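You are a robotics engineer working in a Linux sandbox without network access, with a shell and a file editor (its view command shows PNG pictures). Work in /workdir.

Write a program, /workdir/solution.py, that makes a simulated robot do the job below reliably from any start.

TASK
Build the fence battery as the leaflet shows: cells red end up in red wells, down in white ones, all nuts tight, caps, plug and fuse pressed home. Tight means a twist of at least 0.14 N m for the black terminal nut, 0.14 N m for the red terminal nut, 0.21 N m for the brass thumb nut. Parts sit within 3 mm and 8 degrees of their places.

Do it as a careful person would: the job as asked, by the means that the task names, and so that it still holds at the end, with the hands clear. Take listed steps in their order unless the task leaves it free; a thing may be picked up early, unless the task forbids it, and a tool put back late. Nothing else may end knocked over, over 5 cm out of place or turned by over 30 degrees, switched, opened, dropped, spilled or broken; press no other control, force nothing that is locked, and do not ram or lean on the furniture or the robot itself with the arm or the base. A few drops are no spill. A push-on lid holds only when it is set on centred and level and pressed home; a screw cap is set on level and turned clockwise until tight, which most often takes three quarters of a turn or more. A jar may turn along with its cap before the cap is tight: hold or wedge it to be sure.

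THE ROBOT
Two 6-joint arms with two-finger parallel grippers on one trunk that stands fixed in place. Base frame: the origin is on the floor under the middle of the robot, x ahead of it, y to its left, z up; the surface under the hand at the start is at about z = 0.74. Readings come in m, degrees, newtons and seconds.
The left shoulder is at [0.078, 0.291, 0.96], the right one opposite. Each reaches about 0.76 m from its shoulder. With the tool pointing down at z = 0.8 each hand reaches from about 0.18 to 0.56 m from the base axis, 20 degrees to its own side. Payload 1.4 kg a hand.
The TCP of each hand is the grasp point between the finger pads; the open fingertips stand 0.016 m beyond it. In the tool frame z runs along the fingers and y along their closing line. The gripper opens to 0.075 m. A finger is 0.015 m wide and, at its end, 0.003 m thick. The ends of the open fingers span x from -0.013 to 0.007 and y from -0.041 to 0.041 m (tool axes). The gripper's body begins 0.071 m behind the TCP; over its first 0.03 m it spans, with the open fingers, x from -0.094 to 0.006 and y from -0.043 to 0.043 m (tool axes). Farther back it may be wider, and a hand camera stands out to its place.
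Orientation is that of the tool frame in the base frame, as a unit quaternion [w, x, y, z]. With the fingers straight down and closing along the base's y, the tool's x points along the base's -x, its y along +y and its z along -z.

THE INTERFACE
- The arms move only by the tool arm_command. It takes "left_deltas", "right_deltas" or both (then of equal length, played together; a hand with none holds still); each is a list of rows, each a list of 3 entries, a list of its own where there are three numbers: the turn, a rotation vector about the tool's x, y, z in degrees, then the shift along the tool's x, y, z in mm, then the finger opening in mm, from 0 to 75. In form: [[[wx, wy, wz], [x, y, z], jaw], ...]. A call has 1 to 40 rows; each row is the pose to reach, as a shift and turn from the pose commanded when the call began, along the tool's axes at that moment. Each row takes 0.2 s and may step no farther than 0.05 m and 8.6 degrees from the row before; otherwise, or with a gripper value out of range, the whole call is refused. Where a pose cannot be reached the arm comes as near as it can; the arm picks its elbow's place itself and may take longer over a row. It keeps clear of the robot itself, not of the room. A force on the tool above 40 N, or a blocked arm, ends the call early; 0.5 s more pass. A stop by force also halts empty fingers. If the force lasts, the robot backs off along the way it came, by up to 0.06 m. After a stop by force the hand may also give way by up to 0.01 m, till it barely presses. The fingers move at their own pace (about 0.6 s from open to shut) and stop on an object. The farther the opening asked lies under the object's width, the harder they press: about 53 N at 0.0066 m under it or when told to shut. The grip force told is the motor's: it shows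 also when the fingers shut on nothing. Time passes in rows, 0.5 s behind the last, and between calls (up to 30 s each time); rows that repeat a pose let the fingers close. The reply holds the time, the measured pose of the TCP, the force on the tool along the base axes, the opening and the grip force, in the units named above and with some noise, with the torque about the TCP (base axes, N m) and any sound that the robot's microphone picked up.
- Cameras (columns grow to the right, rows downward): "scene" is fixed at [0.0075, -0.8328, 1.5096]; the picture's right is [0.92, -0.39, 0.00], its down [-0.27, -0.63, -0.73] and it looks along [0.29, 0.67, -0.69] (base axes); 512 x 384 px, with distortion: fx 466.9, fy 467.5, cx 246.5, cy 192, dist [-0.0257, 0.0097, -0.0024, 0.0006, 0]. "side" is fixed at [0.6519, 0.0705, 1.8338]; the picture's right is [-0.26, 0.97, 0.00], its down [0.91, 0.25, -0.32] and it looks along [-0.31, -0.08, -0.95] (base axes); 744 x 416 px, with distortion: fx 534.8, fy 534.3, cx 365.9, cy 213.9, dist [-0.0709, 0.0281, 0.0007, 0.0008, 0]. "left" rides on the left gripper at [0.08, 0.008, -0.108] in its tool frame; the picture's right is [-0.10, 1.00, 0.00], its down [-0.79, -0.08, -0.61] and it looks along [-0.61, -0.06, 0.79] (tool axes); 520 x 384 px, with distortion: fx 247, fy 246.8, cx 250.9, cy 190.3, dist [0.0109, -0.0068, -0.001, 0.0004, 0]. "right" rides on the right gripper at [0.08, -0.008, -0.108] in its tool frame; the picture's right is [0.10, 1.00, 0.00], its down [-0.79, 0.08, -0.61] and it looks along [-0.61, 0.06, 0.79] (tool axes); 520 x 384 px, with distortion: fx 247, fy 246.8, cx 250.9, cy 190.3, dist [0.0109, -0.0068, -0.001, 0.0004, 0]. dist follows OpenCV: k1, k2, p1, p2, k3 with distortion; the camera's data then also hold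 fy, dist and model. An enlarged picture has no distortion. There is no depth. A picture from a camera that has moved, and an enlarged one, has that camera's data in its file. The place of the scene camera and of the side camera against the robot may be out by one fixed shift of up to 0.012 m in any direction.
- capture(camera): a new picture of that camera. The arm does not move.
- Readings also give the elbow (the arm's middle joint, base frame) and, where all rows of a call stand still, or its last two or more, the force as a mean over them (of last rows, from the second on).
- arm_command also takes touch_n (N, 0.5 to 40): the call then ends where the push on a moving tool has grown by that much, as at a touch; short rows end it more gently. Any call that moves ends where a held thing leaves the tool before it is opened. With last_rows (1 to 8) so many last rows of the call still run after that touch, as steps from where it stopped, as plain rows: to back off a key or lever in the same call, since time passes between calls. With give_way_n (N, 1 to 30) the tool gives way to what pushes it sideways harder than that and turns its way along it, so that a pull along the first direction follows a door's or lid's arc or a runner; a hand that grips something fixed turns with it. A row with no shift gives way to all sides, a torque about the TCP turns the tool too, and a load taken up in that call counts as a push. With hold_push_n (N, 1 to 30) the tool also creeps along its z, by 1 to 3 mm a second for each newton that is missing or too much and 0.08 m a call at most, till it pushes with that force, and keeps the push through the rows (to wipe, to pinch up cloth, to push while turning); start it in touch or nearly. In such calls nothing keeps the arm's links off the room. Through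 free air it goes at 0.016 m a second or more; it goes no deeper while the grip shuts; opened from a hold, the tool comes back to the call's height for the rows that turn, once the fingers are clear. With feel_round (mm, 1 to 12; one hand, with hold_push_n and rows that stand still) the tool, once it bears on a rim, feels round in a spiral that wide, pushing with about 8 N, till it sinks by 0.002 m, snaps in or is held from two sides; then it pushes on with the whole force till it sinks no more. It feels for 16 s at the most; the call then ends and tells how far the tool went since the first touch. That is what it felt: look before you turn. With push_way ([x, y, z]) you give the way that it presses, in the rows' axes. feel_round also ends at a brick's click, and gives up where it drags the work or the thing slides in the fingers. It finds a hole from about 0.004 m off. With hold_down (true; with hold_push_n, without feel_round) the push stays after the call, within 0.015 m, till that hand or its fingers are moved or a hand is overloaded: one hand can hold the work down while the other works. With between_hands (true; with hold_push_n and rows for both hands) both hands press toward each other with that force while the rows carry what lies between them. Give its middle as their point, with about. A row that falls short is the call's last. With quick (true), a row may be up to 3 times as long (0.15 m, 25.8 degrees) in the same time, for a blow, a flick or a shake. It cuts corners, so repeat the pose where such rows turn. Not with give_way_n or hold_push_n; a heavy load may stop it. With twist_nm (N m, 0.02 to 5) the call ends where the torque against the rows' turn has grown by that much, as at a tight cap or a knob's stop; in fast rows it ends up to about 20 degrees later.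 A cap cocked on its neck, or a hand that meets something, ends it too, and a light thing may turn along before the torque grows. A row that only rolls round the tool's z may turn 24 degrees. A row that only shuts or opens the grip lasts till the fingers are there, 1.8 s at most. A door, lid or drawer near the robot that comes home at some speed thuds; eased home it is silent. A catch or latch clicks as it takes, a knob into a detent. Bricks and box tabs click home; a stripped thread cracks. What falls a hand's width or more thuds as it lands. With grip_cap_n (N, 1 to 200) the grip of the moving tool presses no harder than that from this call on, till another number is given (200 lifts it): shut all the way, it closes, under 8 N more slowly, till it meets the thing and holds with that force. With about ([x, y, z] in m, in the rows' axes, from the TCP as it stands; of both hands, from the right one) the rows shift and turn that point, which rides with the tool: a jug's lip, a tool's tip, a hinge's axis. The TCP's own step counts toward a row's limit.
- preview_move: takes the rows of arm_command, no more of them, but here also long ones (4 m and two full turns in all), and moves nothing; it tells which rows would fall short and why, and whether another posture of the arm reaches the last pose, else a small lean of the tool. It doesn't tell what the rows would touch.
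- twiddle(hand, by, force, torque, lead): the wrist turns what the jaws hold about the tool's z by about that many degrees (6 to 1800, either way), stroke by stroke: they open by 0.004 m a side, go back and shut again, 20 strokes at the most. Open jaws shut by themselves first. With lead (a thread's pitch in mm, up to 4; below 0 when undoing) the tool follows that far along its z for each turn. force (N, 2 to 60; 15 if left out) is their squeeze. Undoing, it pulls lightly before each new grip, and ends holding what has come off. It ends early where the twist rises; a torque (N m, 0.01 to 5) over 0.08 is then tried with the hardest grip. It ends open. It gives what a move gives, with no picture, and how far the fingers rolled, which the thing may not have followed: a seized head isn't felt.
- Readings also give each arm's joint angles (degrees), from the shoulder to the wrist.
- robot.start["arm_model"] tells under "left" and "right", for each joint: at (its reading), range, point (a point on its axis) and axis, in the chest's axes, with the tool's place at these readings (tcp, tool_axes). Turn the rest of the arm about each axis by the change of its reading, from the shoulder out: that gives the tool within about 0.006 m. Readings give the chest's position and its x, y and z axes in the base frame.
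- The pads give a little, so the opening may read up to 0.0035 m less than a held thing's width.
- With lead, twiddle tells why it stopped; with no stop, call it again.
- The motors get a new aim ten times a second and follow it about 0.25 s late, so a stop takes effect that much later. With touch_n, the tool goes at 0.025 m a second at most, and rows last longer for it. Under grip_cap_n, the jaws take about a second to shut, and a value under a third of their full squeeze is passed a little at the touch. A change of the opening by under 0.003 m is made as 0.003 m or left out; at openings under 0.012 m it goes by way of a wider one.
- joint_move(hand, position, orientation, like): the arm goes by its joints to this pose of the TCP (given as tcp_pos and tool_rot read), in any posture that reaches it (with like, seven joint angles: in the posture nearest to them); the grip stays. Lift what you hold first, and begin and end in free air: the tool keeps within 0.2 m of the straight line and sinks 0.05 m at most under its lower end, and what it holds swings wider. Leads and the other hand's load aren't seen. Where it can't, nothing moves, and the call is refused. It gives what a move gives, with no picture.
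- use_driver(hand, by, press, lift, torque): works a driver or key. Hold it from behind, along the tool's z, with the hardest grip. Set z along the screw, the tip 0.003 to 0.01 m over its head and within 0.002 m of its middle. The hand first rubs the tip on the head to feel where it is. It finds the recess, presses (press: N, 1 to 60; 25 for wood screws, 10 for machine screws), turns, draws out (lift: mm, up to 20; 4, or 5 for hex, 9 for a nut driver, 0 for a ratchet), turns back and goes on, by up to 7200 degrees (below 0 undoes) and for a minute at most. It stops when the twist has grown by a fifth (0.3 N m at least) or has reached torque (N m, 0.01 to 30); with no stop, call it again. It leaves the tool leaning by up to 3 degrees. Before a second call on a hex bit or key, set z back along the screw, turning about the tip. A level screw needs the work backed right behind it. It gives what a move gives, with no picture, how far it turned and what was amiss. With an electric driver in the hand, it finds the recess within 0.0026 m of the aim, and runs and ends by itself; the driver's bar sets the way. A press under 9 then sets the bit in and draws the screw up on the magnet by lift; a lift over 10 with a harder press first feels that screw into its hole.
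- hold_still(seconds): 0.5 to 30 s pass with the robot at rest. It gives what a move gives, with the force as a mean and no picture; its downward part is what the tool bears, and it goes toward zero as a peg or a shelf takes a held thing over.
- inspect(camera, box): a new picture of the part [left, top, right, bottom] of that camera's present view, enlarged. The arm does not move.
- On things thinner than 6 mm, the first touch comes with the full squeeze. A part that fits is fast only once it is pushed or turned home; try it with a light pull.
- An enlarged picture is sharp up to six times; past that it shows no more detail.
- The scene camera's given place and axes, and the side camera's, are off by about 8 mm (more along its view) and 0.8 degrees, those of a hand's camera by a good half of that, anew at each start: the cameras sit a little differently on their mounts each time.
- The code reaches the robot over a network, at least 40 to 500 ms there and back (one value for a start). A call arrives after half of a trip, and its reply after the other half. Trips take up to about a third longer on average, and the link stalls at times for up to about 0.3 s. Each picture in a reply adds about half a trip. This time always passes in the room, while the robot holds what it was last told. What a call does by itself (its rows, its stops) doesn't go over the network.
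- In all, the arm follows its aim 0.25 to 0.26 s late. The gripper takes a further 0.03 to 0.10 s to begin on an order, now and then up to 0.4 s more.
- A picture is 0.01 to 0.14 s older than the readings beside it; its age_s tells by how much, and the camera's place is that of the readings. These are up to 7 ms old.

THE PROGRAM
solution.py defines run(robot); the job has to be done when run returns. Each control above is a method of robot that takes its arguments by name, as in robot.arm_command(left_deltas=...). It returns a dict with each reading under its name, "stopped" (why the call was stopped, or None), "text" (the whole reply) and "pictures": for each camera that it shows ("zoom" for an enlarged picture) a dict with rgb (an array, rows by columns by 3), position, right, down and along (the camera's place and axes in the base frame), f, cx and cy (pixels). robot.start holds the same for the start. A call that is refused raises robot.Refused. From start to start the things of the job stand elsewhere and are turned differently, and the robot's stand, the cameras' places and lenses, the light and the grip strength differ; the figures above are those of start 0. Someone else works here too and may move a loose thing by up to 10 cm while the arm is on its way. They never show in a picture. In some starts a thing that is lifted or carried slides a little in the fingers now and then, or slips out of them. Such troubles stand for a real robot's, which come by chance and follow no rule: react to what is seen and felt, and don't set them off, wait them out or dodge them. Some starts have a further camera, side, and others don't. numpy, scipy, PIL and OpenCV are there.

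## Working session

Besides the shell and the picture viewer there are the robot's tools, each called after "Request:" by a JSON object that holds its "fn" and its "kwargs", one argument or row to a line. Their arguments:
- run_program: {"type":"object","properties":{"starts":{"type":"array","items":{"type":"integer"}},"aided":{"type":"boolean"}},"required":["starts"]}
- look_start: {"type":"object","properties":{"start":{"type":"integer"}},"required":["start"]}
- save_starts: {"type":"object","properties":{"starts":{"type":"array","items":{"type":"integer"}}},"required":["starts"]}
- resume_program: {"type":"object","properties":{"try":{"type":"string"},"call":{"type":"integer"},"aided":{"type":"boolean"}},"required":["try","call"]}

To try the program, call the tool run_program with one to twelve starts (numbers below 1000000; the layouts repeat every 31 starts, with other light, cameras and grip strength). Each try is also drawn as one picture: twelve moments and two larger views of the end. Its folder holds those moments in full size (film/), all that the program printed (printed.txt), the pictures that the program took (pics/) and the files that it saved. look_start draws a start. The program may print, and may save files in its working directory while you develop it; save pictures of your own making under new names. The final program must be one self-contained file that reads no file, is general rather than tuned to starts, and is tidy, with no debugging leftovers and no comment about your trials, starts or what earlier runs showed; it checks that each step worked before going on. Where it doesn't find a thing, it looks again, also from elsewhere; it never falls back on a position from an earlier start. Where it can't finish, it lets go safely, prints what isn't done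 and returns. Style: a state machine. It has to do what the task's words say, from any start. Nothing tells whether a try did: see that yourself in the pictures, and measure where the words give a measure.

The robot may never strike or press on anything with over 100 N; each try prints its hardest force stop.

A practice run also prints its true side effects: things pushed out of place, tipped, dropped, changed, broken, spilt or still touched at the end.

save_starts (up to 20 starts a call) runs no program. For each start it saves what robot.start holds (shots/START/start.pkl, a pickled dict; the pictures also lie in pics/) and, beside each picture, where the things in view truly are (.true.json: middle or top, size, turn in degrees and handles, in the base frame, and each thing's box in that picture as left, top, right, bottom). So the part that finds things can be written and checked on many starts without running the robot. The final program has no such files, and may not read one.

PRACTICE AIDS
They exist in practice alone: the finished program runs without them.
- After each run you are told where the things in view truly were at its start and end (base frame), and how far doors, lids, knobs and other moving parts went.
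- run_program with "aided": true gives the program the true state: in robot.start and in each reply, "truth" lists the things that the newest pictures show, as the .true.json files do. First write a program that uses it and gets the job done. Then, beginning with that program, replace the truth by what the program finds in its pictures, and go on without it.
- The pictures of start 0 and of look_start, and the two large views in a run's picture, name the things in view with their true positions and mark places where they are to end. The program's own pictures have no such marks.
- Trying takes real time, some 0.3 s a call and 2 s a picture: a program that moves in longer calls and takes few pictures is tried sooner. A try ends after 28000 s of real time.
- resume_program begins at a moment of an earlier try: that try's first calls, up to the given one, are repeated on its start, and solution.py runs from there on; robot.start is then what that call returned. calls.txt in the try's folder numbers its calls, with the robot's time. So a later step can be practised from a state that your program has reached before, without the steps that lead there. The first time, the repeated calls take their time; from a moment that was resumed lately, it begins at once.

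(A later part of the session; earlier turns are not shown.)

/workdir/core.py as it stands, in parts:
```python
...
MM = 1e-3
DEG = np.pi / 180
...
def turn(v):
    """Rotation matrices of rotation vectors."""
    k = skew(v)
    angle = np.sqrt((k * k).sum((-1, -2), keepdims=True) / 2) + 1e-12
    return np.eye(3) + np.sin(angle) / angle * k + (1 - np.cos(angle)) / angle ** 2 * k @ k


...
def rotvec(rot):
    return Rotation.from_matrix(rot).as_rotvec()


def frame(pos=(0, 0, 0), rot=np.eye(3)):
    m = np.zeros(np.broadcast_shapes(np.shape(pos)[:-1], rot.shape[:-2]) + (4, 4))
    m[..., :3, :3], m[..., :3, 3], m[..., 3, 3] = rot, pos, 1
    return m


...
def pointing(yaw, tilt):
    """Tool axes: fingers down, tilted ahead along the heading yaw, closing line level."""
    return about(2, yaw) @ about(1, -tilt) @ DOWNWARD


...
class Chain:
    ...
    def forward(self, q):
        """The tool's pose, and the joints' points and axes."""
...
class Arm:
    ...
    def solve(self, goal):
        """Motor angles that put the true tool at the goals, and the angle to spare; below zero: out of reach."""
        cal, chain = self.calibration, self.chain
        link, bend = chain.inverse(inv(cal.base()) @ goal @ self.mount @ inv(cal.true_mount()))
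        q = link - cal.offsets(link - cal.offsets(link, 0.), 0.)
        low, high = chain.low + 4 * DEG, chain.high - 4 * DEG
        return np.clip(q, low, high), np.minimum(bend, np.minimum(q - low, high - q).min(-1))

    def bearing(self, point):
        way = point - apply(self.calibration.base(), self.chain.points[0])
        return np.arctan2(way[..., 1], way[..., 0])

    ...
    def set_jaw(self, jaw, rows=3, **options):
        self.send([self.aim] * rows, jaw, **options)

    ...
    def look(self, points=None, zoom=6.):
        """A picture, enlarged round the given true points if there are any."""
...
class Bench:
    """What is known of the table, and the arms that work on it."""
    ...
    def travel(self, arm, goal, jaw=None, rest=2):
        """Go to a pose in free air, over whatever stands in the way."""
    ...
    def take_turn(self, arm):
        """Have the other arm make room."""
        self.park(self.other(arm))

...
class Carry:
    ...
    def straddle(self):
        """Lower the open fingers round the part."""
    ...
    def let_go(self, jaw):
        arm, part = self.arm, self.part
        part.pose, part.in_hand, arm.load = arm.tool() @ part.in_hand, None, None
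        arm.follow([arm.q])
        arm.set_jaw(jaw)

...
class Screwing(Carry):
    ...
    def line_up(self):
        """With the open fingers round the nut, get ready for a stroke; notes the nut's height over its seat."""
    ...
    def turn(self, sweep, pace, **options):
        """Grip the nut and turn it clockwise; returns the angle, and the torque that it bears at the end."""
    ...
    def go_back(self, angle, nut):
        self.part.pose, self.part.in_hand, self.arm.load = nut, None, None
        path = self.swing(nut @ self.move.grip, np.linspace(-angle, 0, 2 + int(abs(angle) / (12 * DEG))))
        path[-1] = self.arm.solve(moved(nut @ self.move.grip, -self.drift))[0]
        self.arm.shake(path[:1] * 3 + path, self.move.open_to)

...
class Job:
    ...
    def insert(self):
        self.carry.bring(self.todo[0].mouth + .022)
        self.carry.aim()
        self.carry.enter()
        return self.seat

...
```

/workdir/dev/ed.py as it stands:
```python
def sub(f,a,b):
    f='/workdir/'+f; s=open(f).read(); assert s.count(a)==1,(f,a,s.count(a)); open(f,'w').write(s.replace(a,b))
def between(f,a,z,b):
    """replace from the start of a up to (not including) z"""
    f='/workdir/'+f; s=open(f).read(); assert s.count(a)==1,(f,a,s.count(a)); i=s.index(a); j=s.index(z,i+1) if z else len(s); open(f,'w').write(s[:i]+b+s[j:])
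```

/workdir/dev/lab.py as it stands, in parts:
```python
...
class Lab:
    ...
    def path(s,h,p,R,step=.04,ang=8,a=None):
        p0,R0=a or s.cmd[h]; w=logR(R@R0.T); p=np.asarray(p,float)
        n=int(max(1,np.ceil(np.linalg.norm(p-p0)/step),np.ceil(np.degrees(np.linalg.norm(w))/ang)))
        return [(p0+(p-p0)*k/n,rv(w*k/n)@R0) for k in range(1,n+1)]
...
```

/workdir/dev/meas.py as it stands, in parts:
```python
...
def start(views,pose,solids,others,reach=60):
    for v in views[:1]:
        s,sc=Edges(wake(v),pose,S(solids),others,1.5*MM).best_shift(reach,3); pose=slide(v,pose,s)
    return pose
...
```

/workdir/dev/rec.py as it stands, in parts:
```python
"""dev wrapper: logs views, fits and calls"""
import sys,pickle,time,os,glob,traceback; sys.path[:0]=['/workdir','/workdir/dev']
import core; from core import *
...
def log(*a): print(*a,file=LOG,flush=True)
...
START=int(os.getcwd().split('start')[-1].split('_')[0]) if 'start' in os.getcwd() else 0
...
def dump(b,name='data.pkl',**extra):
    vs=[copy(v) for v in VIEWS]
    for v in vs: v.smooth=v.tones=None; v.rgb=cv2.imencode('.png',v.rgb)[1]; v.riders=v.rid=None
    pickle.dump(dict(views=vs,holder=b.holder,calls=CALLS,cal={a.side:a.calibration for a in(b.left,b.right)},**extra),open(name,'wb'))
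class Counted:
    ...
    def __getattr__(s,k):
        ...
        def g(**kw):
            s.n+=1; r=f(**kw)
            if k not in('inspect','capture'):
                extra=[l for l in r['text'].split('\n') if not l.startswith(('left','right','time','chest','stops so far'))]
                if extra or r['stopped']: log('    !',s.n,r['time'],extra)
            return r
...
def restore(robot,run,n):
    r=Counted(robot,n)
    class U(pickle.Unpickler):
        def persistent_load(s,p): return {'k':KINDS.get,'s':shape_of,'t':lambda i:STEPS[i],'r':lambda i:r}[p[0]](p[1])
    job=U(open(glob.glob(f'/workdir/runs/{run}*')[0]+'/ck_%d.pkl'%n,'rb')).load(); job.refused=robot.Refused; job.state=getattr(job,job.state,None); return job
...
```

```bash
cd /workdir && sed -n '/== approach fuse/,$p' runs/032_start3/log.txt | cut -c1-170 | grep -v "^  learn\|^  part\|  holder\|inhand\|locate" | sed -n '1,14p;36,100p'
```

```text
== approach fuse call 111 t 205 cpu 79
  plan fuse left final cost 0.5 tilt 10 open 48 rel 42 head -2>-2 sweep 0 hold 19.2
  sight 51 0.54 (fit 0.57) [-1.6  0.2  3.2  0.1 -0.  -0.6]
== grasp fuse call 113 t 226 cpu 80
  glide [ 1.2 -0.   1.3 -0.1 -0.3  0. ] F [ 1.8 -0.3  0.2]
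  sight 52 0.68 (fit 0.71) [-1.7  0.1  3.3 -0.2 -1.9 -0.4]
  shut 27.8 59N [ 0.  -0.   0.1 -0.  -0.  -0. ]
  glide [ 2.5 -0.3  3.3 -0.1 -0.6  0.1] F [-1.2  0.7 -0.3]
== insert fuse call 121 t 246 cpu 80
  AIM [ 0.7 -5.4 41.4 -0.9 -1.5 -1. ] F [-4.   3.6 -1.1]
  AIM [ 0.2  0.1 19.9  0.  -0.1  0. ] F [ 0.7  0.  -1.4]
  AIM [ 0.2 -1.1 10.5 -0.1  0.3  0. ] F [ 1.4 -1.9  0.9]
  AIM [ 1.9 -1.4 21.1 -0.3 -0.8  0.1] F [ 0.3 -0.2 -1.1]
  AIM [-0.6 -0.2 10.8 -0.1  0.2 -0.1] F [-2.2  1.2  0.2]
  AIM [-2.1 -3.9 12.1 -0.3  0.2  0.1] F [-2.5  1.9 -0.1]
  AIM [ 3.7 -3.7 23.9 -0.4 -1.   0.1] F [ 0.  -0.5 -0.8]
  AIM [ 3.6 -5.8 12.4 -0.6  0.1 -0.3] F [-0.2 -0.1  1. ]
TROUBLE the fuse did not go into its place
== recover fuse call 240 t 472 cpu 91
  anchor left adrift False [-0.  0. -0. -0. -0.  0.] dt 2.5
  glide [-0.4 -0.3 -1.6 -0.  -0.   0.1] F [-1.7 -0.3 -1.4]
  glide [-0.4  0.2  1.  -0.2 -0.   0. ] F [ 1.   0.1 -0.2]
  glide [-0.3 -0.2  0.8 -0.  -0.1 -0. ] F [-0.1  0.1 -0.6]
== choose fuse call 250 t 499 cpu 91
== approach fuse call 250 t 499 cpu 91
  plan fuse left final cost 0.3 tilt 10 open 48 rel 42 head -30>-2 sweep 0 hold 16.2
  sight 113 0.00 (fit 0.10) [-2.9  3.5  3.6  0.2  0.   2.5]
TROUBLE the fuse is not where it was seen
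== recover fuse call 252 t 501 cpu 91
  anchor left adrift False [-0.4  0.4 -1.   0.1  0.2 -0.2] dt 1.7
  glide [-0.7 -0.4 -0.3  0.   0.1 -0.2] F [-0.7 -0.2 -1.2]
== choose fuse call 255 t 508 cpu 92
== search fuse call 255 t 508 cpu 92
== choose fuse call 269 t 525 cpu 95
== approach fuse call 269 t 525 cpu 95
  plan fuse left final cost 0.3 tilt 10 open 48 rel 42 head -30>-2 sweep 0 hold 16.2
  sight 121 0.21 (fit 0.28) [-4.   2.5 -3.4  0.2  0.3  0.3]
== grasp fuse call 271 t 531 cpu 95
  glide [-0.6  0.8  0.6 -0.   0.1  0.2] F [-0.5  0.1 -0.1]
  sight 122 0.35 (fit 0.37) [ 3.6 -0.5 -2.8 -1.7 -6.6  1.4]
  shut 0.0 46N [-0.  -0.3  0.1 -0.1  0.  -0. ]
TROUBLE the fingers did not close on the fuse as they should
== recover fuse call 278 t 552 cpu 95
  anchor left adrift False [ 0.1  0.2  0.   0.  -0.   0. ] dt 1.0
  glide [-0.4 -0.2 -0.3  0.   0.1 -0.2] F [ 0.1 -0.3 -0.5]
== choose fuse call 282 t 559 cpu 95
== approach fuse call 282 t 559 cpu 95
  plan fuse left final cost 0.3 tilt 17 open 48 rel 42 head -28>-2 sweep 0 hold 16.2
  sight 123 0.39 (fit 0.40) [ 9.3  9.6 -0.9  3.2  1.5 -8. ]
== choose fuse call 284 t 561 cpu 96
== approach fuse call 284 t 561 cpu 96
  plan fuse left final cost 0.3 tilt 14 open 48 rel 42 head -36>-2 sweep 0 hold 16.2
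  sight 124 0.42 (fit 0.42) [-0.8 -0.8 -1.7 -0.7  5.1 -3.4]
== grasp fuse call 286 t 564 cpu 96
  glide [ 1.1 -0.5  0.2 -0.1 -0.3 -0.2] F [-1.5  0.7 -1.1]
  sight 125 0.30 (fit 0.31) [ 0.9 -1.3 -2.7 -0.1 -0.1 -0.2]
  shut 27.7 59N [-0.  -0.2  0.  -0.  -0.  -0. ]
  glide [-1.  -0.8 -0.5  0.   0.1 -0. ] F [ 0.4 -0.5  0.1]
== insert fuse call 294 t 584 cpu 96
  AIM [ 1.2 -0.5 35.5 -0.  -0.8  0.2] F [0.5 0.1 0.8]
  AIM [-0.  -0.  22.1 -0.1  0.1 -0.2] F [ 2.2 -0.9  0.9]
  AIM [-1.6  1.4  5.7  0.1  1.2 -0.5] F [-2.8  3.1 -0.4]
== seat fuse call 305 t 604 cpu 98
== press fuse call 306 t 609 cpu 98
  AIM [-0.5  1.7 -3.9  0.2  1.1  0.4] F [-0.9  1.2  0.2]
  PRESS [(array([ 1. , -1.3,  1.4]), True)]
  AIM [-0.7  1.8 -3.9  0.   0.8  0.5] F [ 1.  -1.3  1.4]
  PULL False [(array([ 4. , -3.6,  9.9]), array([-1.2,  1.4, -1.1])), (array([ 0.4, -1.6,  0.6]), array([-0.6,  0.4, -0.8]))]
  AIM [-1.6  1.8 -3.7  0.4  0.9 -0.2] F [-2.6  2.2  0. ]
  PRESS [(array([ 2.6, -3.3,  1.3]), True)]
  AIM [-1.3  2.1 -4.   0.2  1.1  0.1] F [ 2.6 -3.3  1.3]
  PULL False [(array([ 4.7, -5.6, 12.2]), array([-1.1,  0.5, -0.7])), (array([-0.7, -0.2,  0.5]), array([ 0.4, -0.5, -0.6]))]
  AIM [-1.   1.9 -4.   0.4  0.6  0.1] F [ 1.4 -1.1  1.7]
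  PRESS [(array([ 0.3, -0.1,  0.1]), True)]
  AIM [-1.1  2.1 -4.5  0.3  1.   0.2] F [ 0.3 -0.1  0.1]
  PULL False [(array([ 3.3, -1.9,  6.3]), array([-0.1, -0.1, -0.4])), (array([ 0.5, -0.5,  1.1]), array([ 0.3, -0.3, -0.2]))]
TROUBLE the fuse could not be pressed home
== recover fuse call 330 t 671 cpu 100
  anchor left adrift False [ 0.5  0.5  0.  -0.  -0.   0.1] dt 1.1
```

```bash
cd /workdir && grep "^== tighten" runs/032_start0/log.txt | head -2 && cat > /tmp/e3.py <<'E'
import sys; sys.path.insert(0,'/workdir/dev')
from ed import *
sub('dev/rec.py',"if not l.startswith(('left','right','time','chest','stops so far'))]","if l.split(':')[0] not in r and not l.startswith('stops so far')]")
E
python3 /tmp/e3.py; cat > solution.py <<'E'
import sys; sys.path[:0]=['/workdir/dev']
from rec import *
def run(robot):
    if robot.start['time']<400:
        job=restore(robot,'032_start0',149); arm=job.carry.arm; R=arm.robot; raw=robot.arm_command
        class W:
            Refused=robot.Refused
            def __getattr__(s,k): return getattr(robot,k)
            def arm_command(s,**kw):
                kk={k:v for k,v in kw.items() if 'deltas' in k}
                r=raw(**kw); log(len(list(kk.values())[0]),{k:v for k,v in r.items() if not k.startswith(('left_','right_','chest','text','pictures'))}); log([l for l in r['text'].split('\n') if not l.startswith(('right_','chest'))]); return r
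        R.r=W()
        try: job.carry.straddle()
        except Trouble as e: log(e)
        c=robot.capture(camera='side') if 'side' in robot.start['pictures'] else None; robot.capture(camera='scene')
        return
    job=restore(robot,'032_start0',323); c=job.carry; arm=c.arm
    def yaw():
        arm.look(); r=robot.inspect(camera=arm.side,box=[0,0,520,384]); return [(t.get('yaw'),t.get('middle')) for t in r['truth'] if 'red terminal' in str(t)]
    log(yaw())
    for force,sweep,pace in((29,28,2),(40,28,2),(40,28,2),(200,28,2),(200,28,7),(200,60,2)):
        c.line_up(); c.squeeze=force; nut=c.part.pose
        a,tw=c.turn(sweep*DEG,pace*DEG); log(force,arm.reply['right_ft_torque'])
        for i in range(2): arm.set_jaw(0); log(arm.reply['right_ft_torque'])
        c.let_go(c.move.open_to); c.go_back(a,nut); log(yaw())
    dump(job.bench)
E
```

```text
== tighten red terminal nut call 323 t 696 cpu 116
== tighten red terminal nut call 336 t 718 cpu 117
```

Request:
{"fn": "resume_program", "kwargs": {
  "try": "032_start0",
  "call": 149
}}

```text
start 0: the program ran to its end; ended at 296 s after 7 calls; force stops 0; side effects: none; picture: runs/033_start0/film.png
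truly, at the start (base frame, m): cell holder middle [0.402, -0.072, 0.806], turned -92.0 degrees; lithium cell middle [0.493, 0.124, 0.784], turned -90.0 degrees; lithium cell middle [0.428, 0.124, 0.784], turned 90.0 degrees; lithium cell middle [0.493, 0.186, 0.784], turned -90.0 degrees; lithium cell middle [0.428, 0.186, 0.784], turned 90.0 degrees; lithium cell middle [0.493, 0.248, 0.784], turned -90.0 degrees; lithium cell middle [0.428, 0.248, 0.784], turned 90.0 degrees; lithium cell middle [0.493, 0.31, 0.784], turned -90.0 degrees; lithium cell middle [0.428, 0.31, 0.784], turned 90.0 degrees; copper link plate middle [0.396, -0.312, 0.757], turned -87.0 degrees; copper link plate middle [0.37, -0.523, 0.755], turned -162.0 degrees; clear terminal guard middle [0.493, -0.368, 0.769], turned -87.0 degrees; black terminal nut middle [0.276, 0.323, 0.759], turned -156.0 degrees; red terminal nut middle [0.343, 0.248, 0.759], turned -90.0 degrees; brass thumb nut middle [0.306, -0.261, 0.756], turned 15.0 degrees; white stud cap middle [0.32, -0.404, 0.758], turned -87.0 degrees
truly, at the end (base frame, m): cell holder middle [0.402, -0.072, 0.806], turned -92.0 degrees; lithium cell middle [0.493, 0.124, 0.784], turned -90.0 degrees; lithium cell middle [0.428, 0.124, 0.784], turned 90.0 degrees; lithium cell middle [0.493, 0.186, 0.784], turned -90.0 degrees; lithium cell middle [0.428, 0.186, 0.784], turned 90.0 degrees; lithium cell middle [0.493, 0.248, 0.784], turned -90.0 degrees; lithium cell middle [0.428, 0.248, 0.784], turned 90.0 degrees; lithium cell middle [0.493, 0.31, 0.784], turned -90.0 degrees; lithium cell middle [0.428, 0.31, 0.784], turned 90.0 degrees; copper link plate middle [0.396, -0.312, 0.757], turned -87.0 degrees; copper link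 plate middle [0.37, -0.523, 0.755], turned -162.0 degrees; clear terminal guard middle [0.493, -0.368, 0.769], turned -87.0 degrees; black terminal nut middle [0.276, 0.323, 0.759], turned -156.0 degrees; red terminal nut middle [0.343, 0.248, 0.759], turned -90.0 degrees; brass thumb nut middle [0.306, -0.261, 0.756], turned 15.0 degrees; white stud cap middle [0.32, -0.404, 0.758], turned -87.0 degrees
```

Request:
{"fn": "resume_program", "kwargs": {
  "try": "032_start0",
  "call": 323,
  "aided": true
}}

```text
start 0: the program ran to its end; ended at 796 s after 68 calls; force stops 0; side effects: none; picture: runs/034_start0/film.png
truly, at the start (base frame, m): cell holder middle [0.402, -0.072, 0.806], turned -92.0 degrees; lithium cell middle [0.493, 0.124, 0.784], turned -90.0 degrees; lithium cell middle [0.428, 0.124, 0.784], turned 90.0 degrees; lithium cell middle [0.493, 0.186, 0.784], turned -90.0 degrees; lithium cell middle [0.428, 0.186, 0.784], turned 90.0 degrees; lithium cell middle [0.493, 0.248, 0.784], turned -90.0 degrees; lithium cell middle [0.428, 0.248, 0.784], turned 90.0 degrees; lithium cell middle [0.493, 0.31, 0.784], turned -90.0 degrees; lithium cell middle [0.428, 0.31, 0.784], turned 90.0 degrees; copper link plate middle [0.396, -0.312, 0.757], turned -87.0 degrees; copper link plate middle [0.37, -0.523, 0.755], turned -162.0 degrees; clear terminal guard middle [0.493, -0.368, 0.769], turned -87.0 degrees; black terminal nut middle [0.276, 0.323, 0.759], turned -156.0 degrees; red terminal nut middle [0.343, 0.248, 0.759], turned -90.0 degrees; brass thumb nut middle [0.306, -0.261, 0.756], turned 15.0 degrees; white stud cap middle [0.32, -0.404, 0.758], turned -87.0 degrees
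truly, at the end (base frame, m): cell holder middle [0.402, -0.072, 0.806], turned -92.0 degrees; lithium cell middle [0.493, 0.124, 0.784], turned -90.0 degrees; lithium cell middle [0.428, 0.124, 0.784], turned 90.0 degrees; lithium cell middle [0.493, 0.186, 0.784], turned -90.0 degrees; lithium cell middle [0.428, 0.186, 0.784], turned 90.0 degrees; lithium cell middle [0.493, 0.248, 0.784], turned -90.0 degrees; lithium cell middle [0.428, 0.248, 0.784], turned 90.0 degrees; lithium cell middle [0.493, 0.31, 0.784], turned -90.0 degrees; lithium cell middle [0.428, 0.31, 0.784], turned 90.0 degrees; copper link plate middle [0.396, -0.312, 0.757], turned -87.0 degrees; copper link plate middle [0.37, -0.523, 0.755], turned -162.0 degrees; clear terminal guard middle [0.493, -0.368, 0.769], turned -87.0 degrees; black terminal nut middle [0.276, 0.323, 0.759], turned -156.0 degrees; red terminal nut middle [0.336, -0.167, 0.807], turned 162.0 degrees; brass thumb nut middle [0.306, -0.261, 0.756], turned 15.0 degrees; white stud cap middle [0.32, -0.404, 0.758], turned -87.0 degrees
```

```bash
cd /workdir; cut -c1-420 runs/033_start0/log.txt | head -24; echo; grep -v "holder\|sight\|REST" runs/034_start0/log.txt | cut -c1-200
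```

```text
12 {'stopped': None, 'time': 290.1, 'left hand out of reach, approached as far as the arm can': "row 4 (row 4: the arm would meet the robot's body; short by 0.009 m and 2.0 degrees)", "left joints allow a turn about the tool's z of": [0.0, -90.0]}
['time: 290.1', 'left_tcp_pos: [0.2148, 0.0401, 0.7846]', 'left_tool_rot: [-0.193, 0.668, 0.685, 0.215]', 'left_force: [0.2, 0.4, 0.4]', 'left_ft_torque: [0.0, 0.04, 0.02]', 'left_opening: 0.0451', 'left_gripper_force: 0.1', 'left_joint angles: [68.6, 58.1, 0.0, 78.8, 74.4, 103.0, -16.4]', 'left_elbow: [0.1491, 0.073, 1.0999]', "left hand out of reach, approached as far as the arm can: row 4 (row 4: the arm would mee
11 {'stopped': None, 'time': 291.0, 'left hand out of reach, approached as far as the arm can': "row 1 (row 1: the arm would meet the robot's body; short by 0.007 m and 2.0 degrees)", "left joints allow a turn about the tool's z of": [0.0, -90.0]}
['time: 291.0', 'left_tcp_pos: [0.215, 0.0402, 0.7846]', 'left_tool_rot: [-0.192, 0.669, 0.685, 0.216]', 'left_force: [0.0, -0.3, -0.2]', 'left_ft_torque: [0.0, 0.07, 0.0]', 'left_opening: 0.0451', 'left_gripper_force: 0.0', 'left_joint angles: [68.6, 58.0, 0.0, 78.8, 74.4, 103.1, -16.4]', 'left_elbow: [0.1491, 0.073, 1.0999]', "left hand out of reach, approached as far as the arm can: row 1 (row 1: the arm would mee
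16 {'stopped': None, 'time': 292.3, 'left hand out of reach, approached as far as the arm can': "row 3 (row 3: the arm would meet the robot's body; short by 0.006 m and 1.0 degrees)", "left joints allow a turn about the tool's z of": [0.0, -80.0]}
['time: 292.3', 'left_tcp_pos: [0.2146, 0.0415, 0.7762]', 'left_tool_rot: [-0.195, 0.668, 0.684, 0.219]', 'left_force: [-0.7, 3.0, 2.0]', 'left_ft_torque: [0.02, 0.06, 0.04]', 'left_opening: 0.0451', 'left_gripper_force: 0.0', 'left_joint angles: [68.6, 59.4, 0.0, 78.6, 73.8, 103.1, -16.3]', 'left_elbow: [0.15, 0.0698, 1.0939]', "left hand out of reach, approached as far as the arm can: row 3 (row 3: the arm would me
  glide [-0.  -5.3 15.7 -0.3 -0.4 -0. ] F [-0.7  3.   2. ]
  sight 0 0.57 (fit 0.60) [-0.  -0.1 -0.5 -3.3 -0.1 -0.4]
12 {'stopped': None, 'time': 294.2, 'left hand out of reach, approached as far as the arm can': "row 4 (row 4: the arm would meet the robot's body; short by 0.01 m and 2.0 degrees)", "left joints allow a turn about the tool's z of": [0.0, -80.0]}
['time: 294.2', 'left_tcp_pos: [0.2152, 0.043, 0.7705]', 'left_tool_rot: [-0.184, 0.671, 0.685, 0.216]', 'left_force: [0.7, -1.5, -0.1]', 'left_ft_torque: [0.03, 0.08, -0.01]', 'left_opening: 0.0451', 'left_gripper_force: 0.1', 'left_joint angles: [68.6, 58.6, 0.0, 81.0, 70.8, 103.5, -16.6]', 'left_elbow: [0.1488, 0.072, 1.098]', "left hand out of reach, approached as far as the arm can: row 4 (row 4: the arm would m
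11 {'stopped': None, 'time': 295.3, 'left hand out of reach, approached as far as the arm can': "row 2 (row 2: the arm would meet the robot's body; short by 0.012 m and 3.0 degrees)", "left joints allow a turn about the tool's z of": [0.0, -80.0]}
['time: 295.3', 'left_tcp_pos: [0.2131, 0.0513, 0.7681]', 'left_tool_rot: [-0.189, 0.67, 0.684, 0.217]', 'left_force: [0.6, -1.9, -2.2]', 'left_ft_torque: [0.08, 0.03, -0.03]', 'left_opening: 0.0451', 'left_gripper_force: 0.0', 'left_joint angles: [68.5, 57.9, 0.0, 83.5, 69.5, 103.5, -16.6]', 'left_elbow: [0.1489, 0.0728, 1.0999]', "left hand out of reach, approached as far as the arm can: row 2 (row 2: the arm would
the fingers did not get round the plug

[(174.0, None)]
  shut 26.0 25N [ 0.5  0.2  0.1  0.1 -0.1 -0.1]
  TURN h 0.9 ang 27 tw 0.12 [ 0.3  2.1  1.   0.1 -0.1] F [-2.8 -0.9  2.9] open 25.7 drift [ 0.5 -0.8 -0.3]
29 [0.03, 0.07, 0.24]
[0.04, 0.05, 0.2]
[0.08, -0.09, 0.23]
[(162.0, None)]
  shut 25.7 37N [-0.9 -0.6  0.  -0.1  0.2 -0. ]
  TURN h 0.9 ang 26 tw 0.17 [-0.2 -0.9  0.9 -0.7 -0.2] F [-2.1 -1.3  0.7] open 25.7 drift [ 0.8 -0.4 -0.1]
40 [-0.01, 0.07, 0.29]
[0.0, 0.03, 0.29]
[-0.04, 0.04, 0.32]
[(162.0, None)]
  shut 25.7 36N [ 0.9  1.2  0.3  0.2 -0.3  0.2]
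  TURN h 1.0 ang 26 tw 0.13 [-0.5  1.2  0.9 -0.3 -0.2] F [-0.8 -0.6  2.4] open 25.7 drift [-0.3 -0.5 -0.7]
40 [-0.02, 0.2, 0.25]
[-0.03, 0.17, 0.26]
[-0.03, 0.13, 0.26]
[(162.0, None)]
  shut 25.5 53N [ 0.2  0.2  0.   0.  -0.   0. ]
  TURN h 1.0 ang 24 tw 0.39 [ 0.1  1.6  1.2 -0.2 -0.1] F [1.1 0.5 3.2] open 25.7 drift [-0.3 -0.7 -1.3]
200 [-0.05, 0.18, 0.51]
[-0.06, 0.25, 0.52]
[-0.09, 0.24, 0.46]
[(162.0, None)]
  shut 25.3 53N [-0.8 -0.6  0.1 -0.1  0.2 -0.1]
  TURN h 0.9 ang 24 tw 0.46 [-0.2  3.7  1.   0.3 -0. ] F [ 0.  -0.5 -0.6] open 25.7 drift [ 0.  -0.4 -0.9]
200 [0.11, 0.08, 0.58]
[0.05, -0.04, 0.59]
[0.06, -0.09, 0.56]
[(162.0, None)]
  shut 25.5 53N [ 0.5  0.6  0.3  0.1 -0.2  0. ]
  TURN h 0.9 ang 57 tw 0.36 [-0.4 -0.4  0.9 -0.4 -0.2] F [ 0.3 -0.8  4.8] open 25.3 drift [-0.4 -0.9 -1.6]
200 [-0.02, 0.2, 0.48]
[-0.02, 0.25, 0.36]
[-0.09, 0.14, 0.38]
[(162.0, None)]
```

```bash
cd /workdir && cat > solution.py <<'E'
import sys; sys.path[:0]=['/workdir/dev']
from rec import *
def run(robot):
    b=Bench(robot); arm=b.left if START==0 else b.right; rng=np.random.default_rng(START); out=[]
    b.take_turn(arm); b.travel(arm,frame([.33,arm.sign*.15,.9],pointing(0,10*DEG)))
    T0=arm.chain.forward(arm.aim)[0]
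    while len(out)<900:
        p=np.array([rng.uniform(.14,.36),arm.sign*rng.uniform(-.25,.6),rng.uniform(.755,.9)])
        T=frame(p,pointing(arm.bearing(p)+rng.uniform(-115,115)*DEG,rng.uniform(-15,45)*DEG))
        q,spare=arm.solve(T)
        if spare<0: continue
        s=inv(T0)@arm.chain.forward(q)[0]
        r=robot.preview_move(**{arm.side+'_deltas':[[(rotvec(s[:3,:3])/DEG).tolist(),(s[:3,3]/MM).tolist(),50]]})
        out.append((q,r['text']))
    pickle.dump(out,open('probe.pkl','wb'))
E
```

```text
(no output)
```

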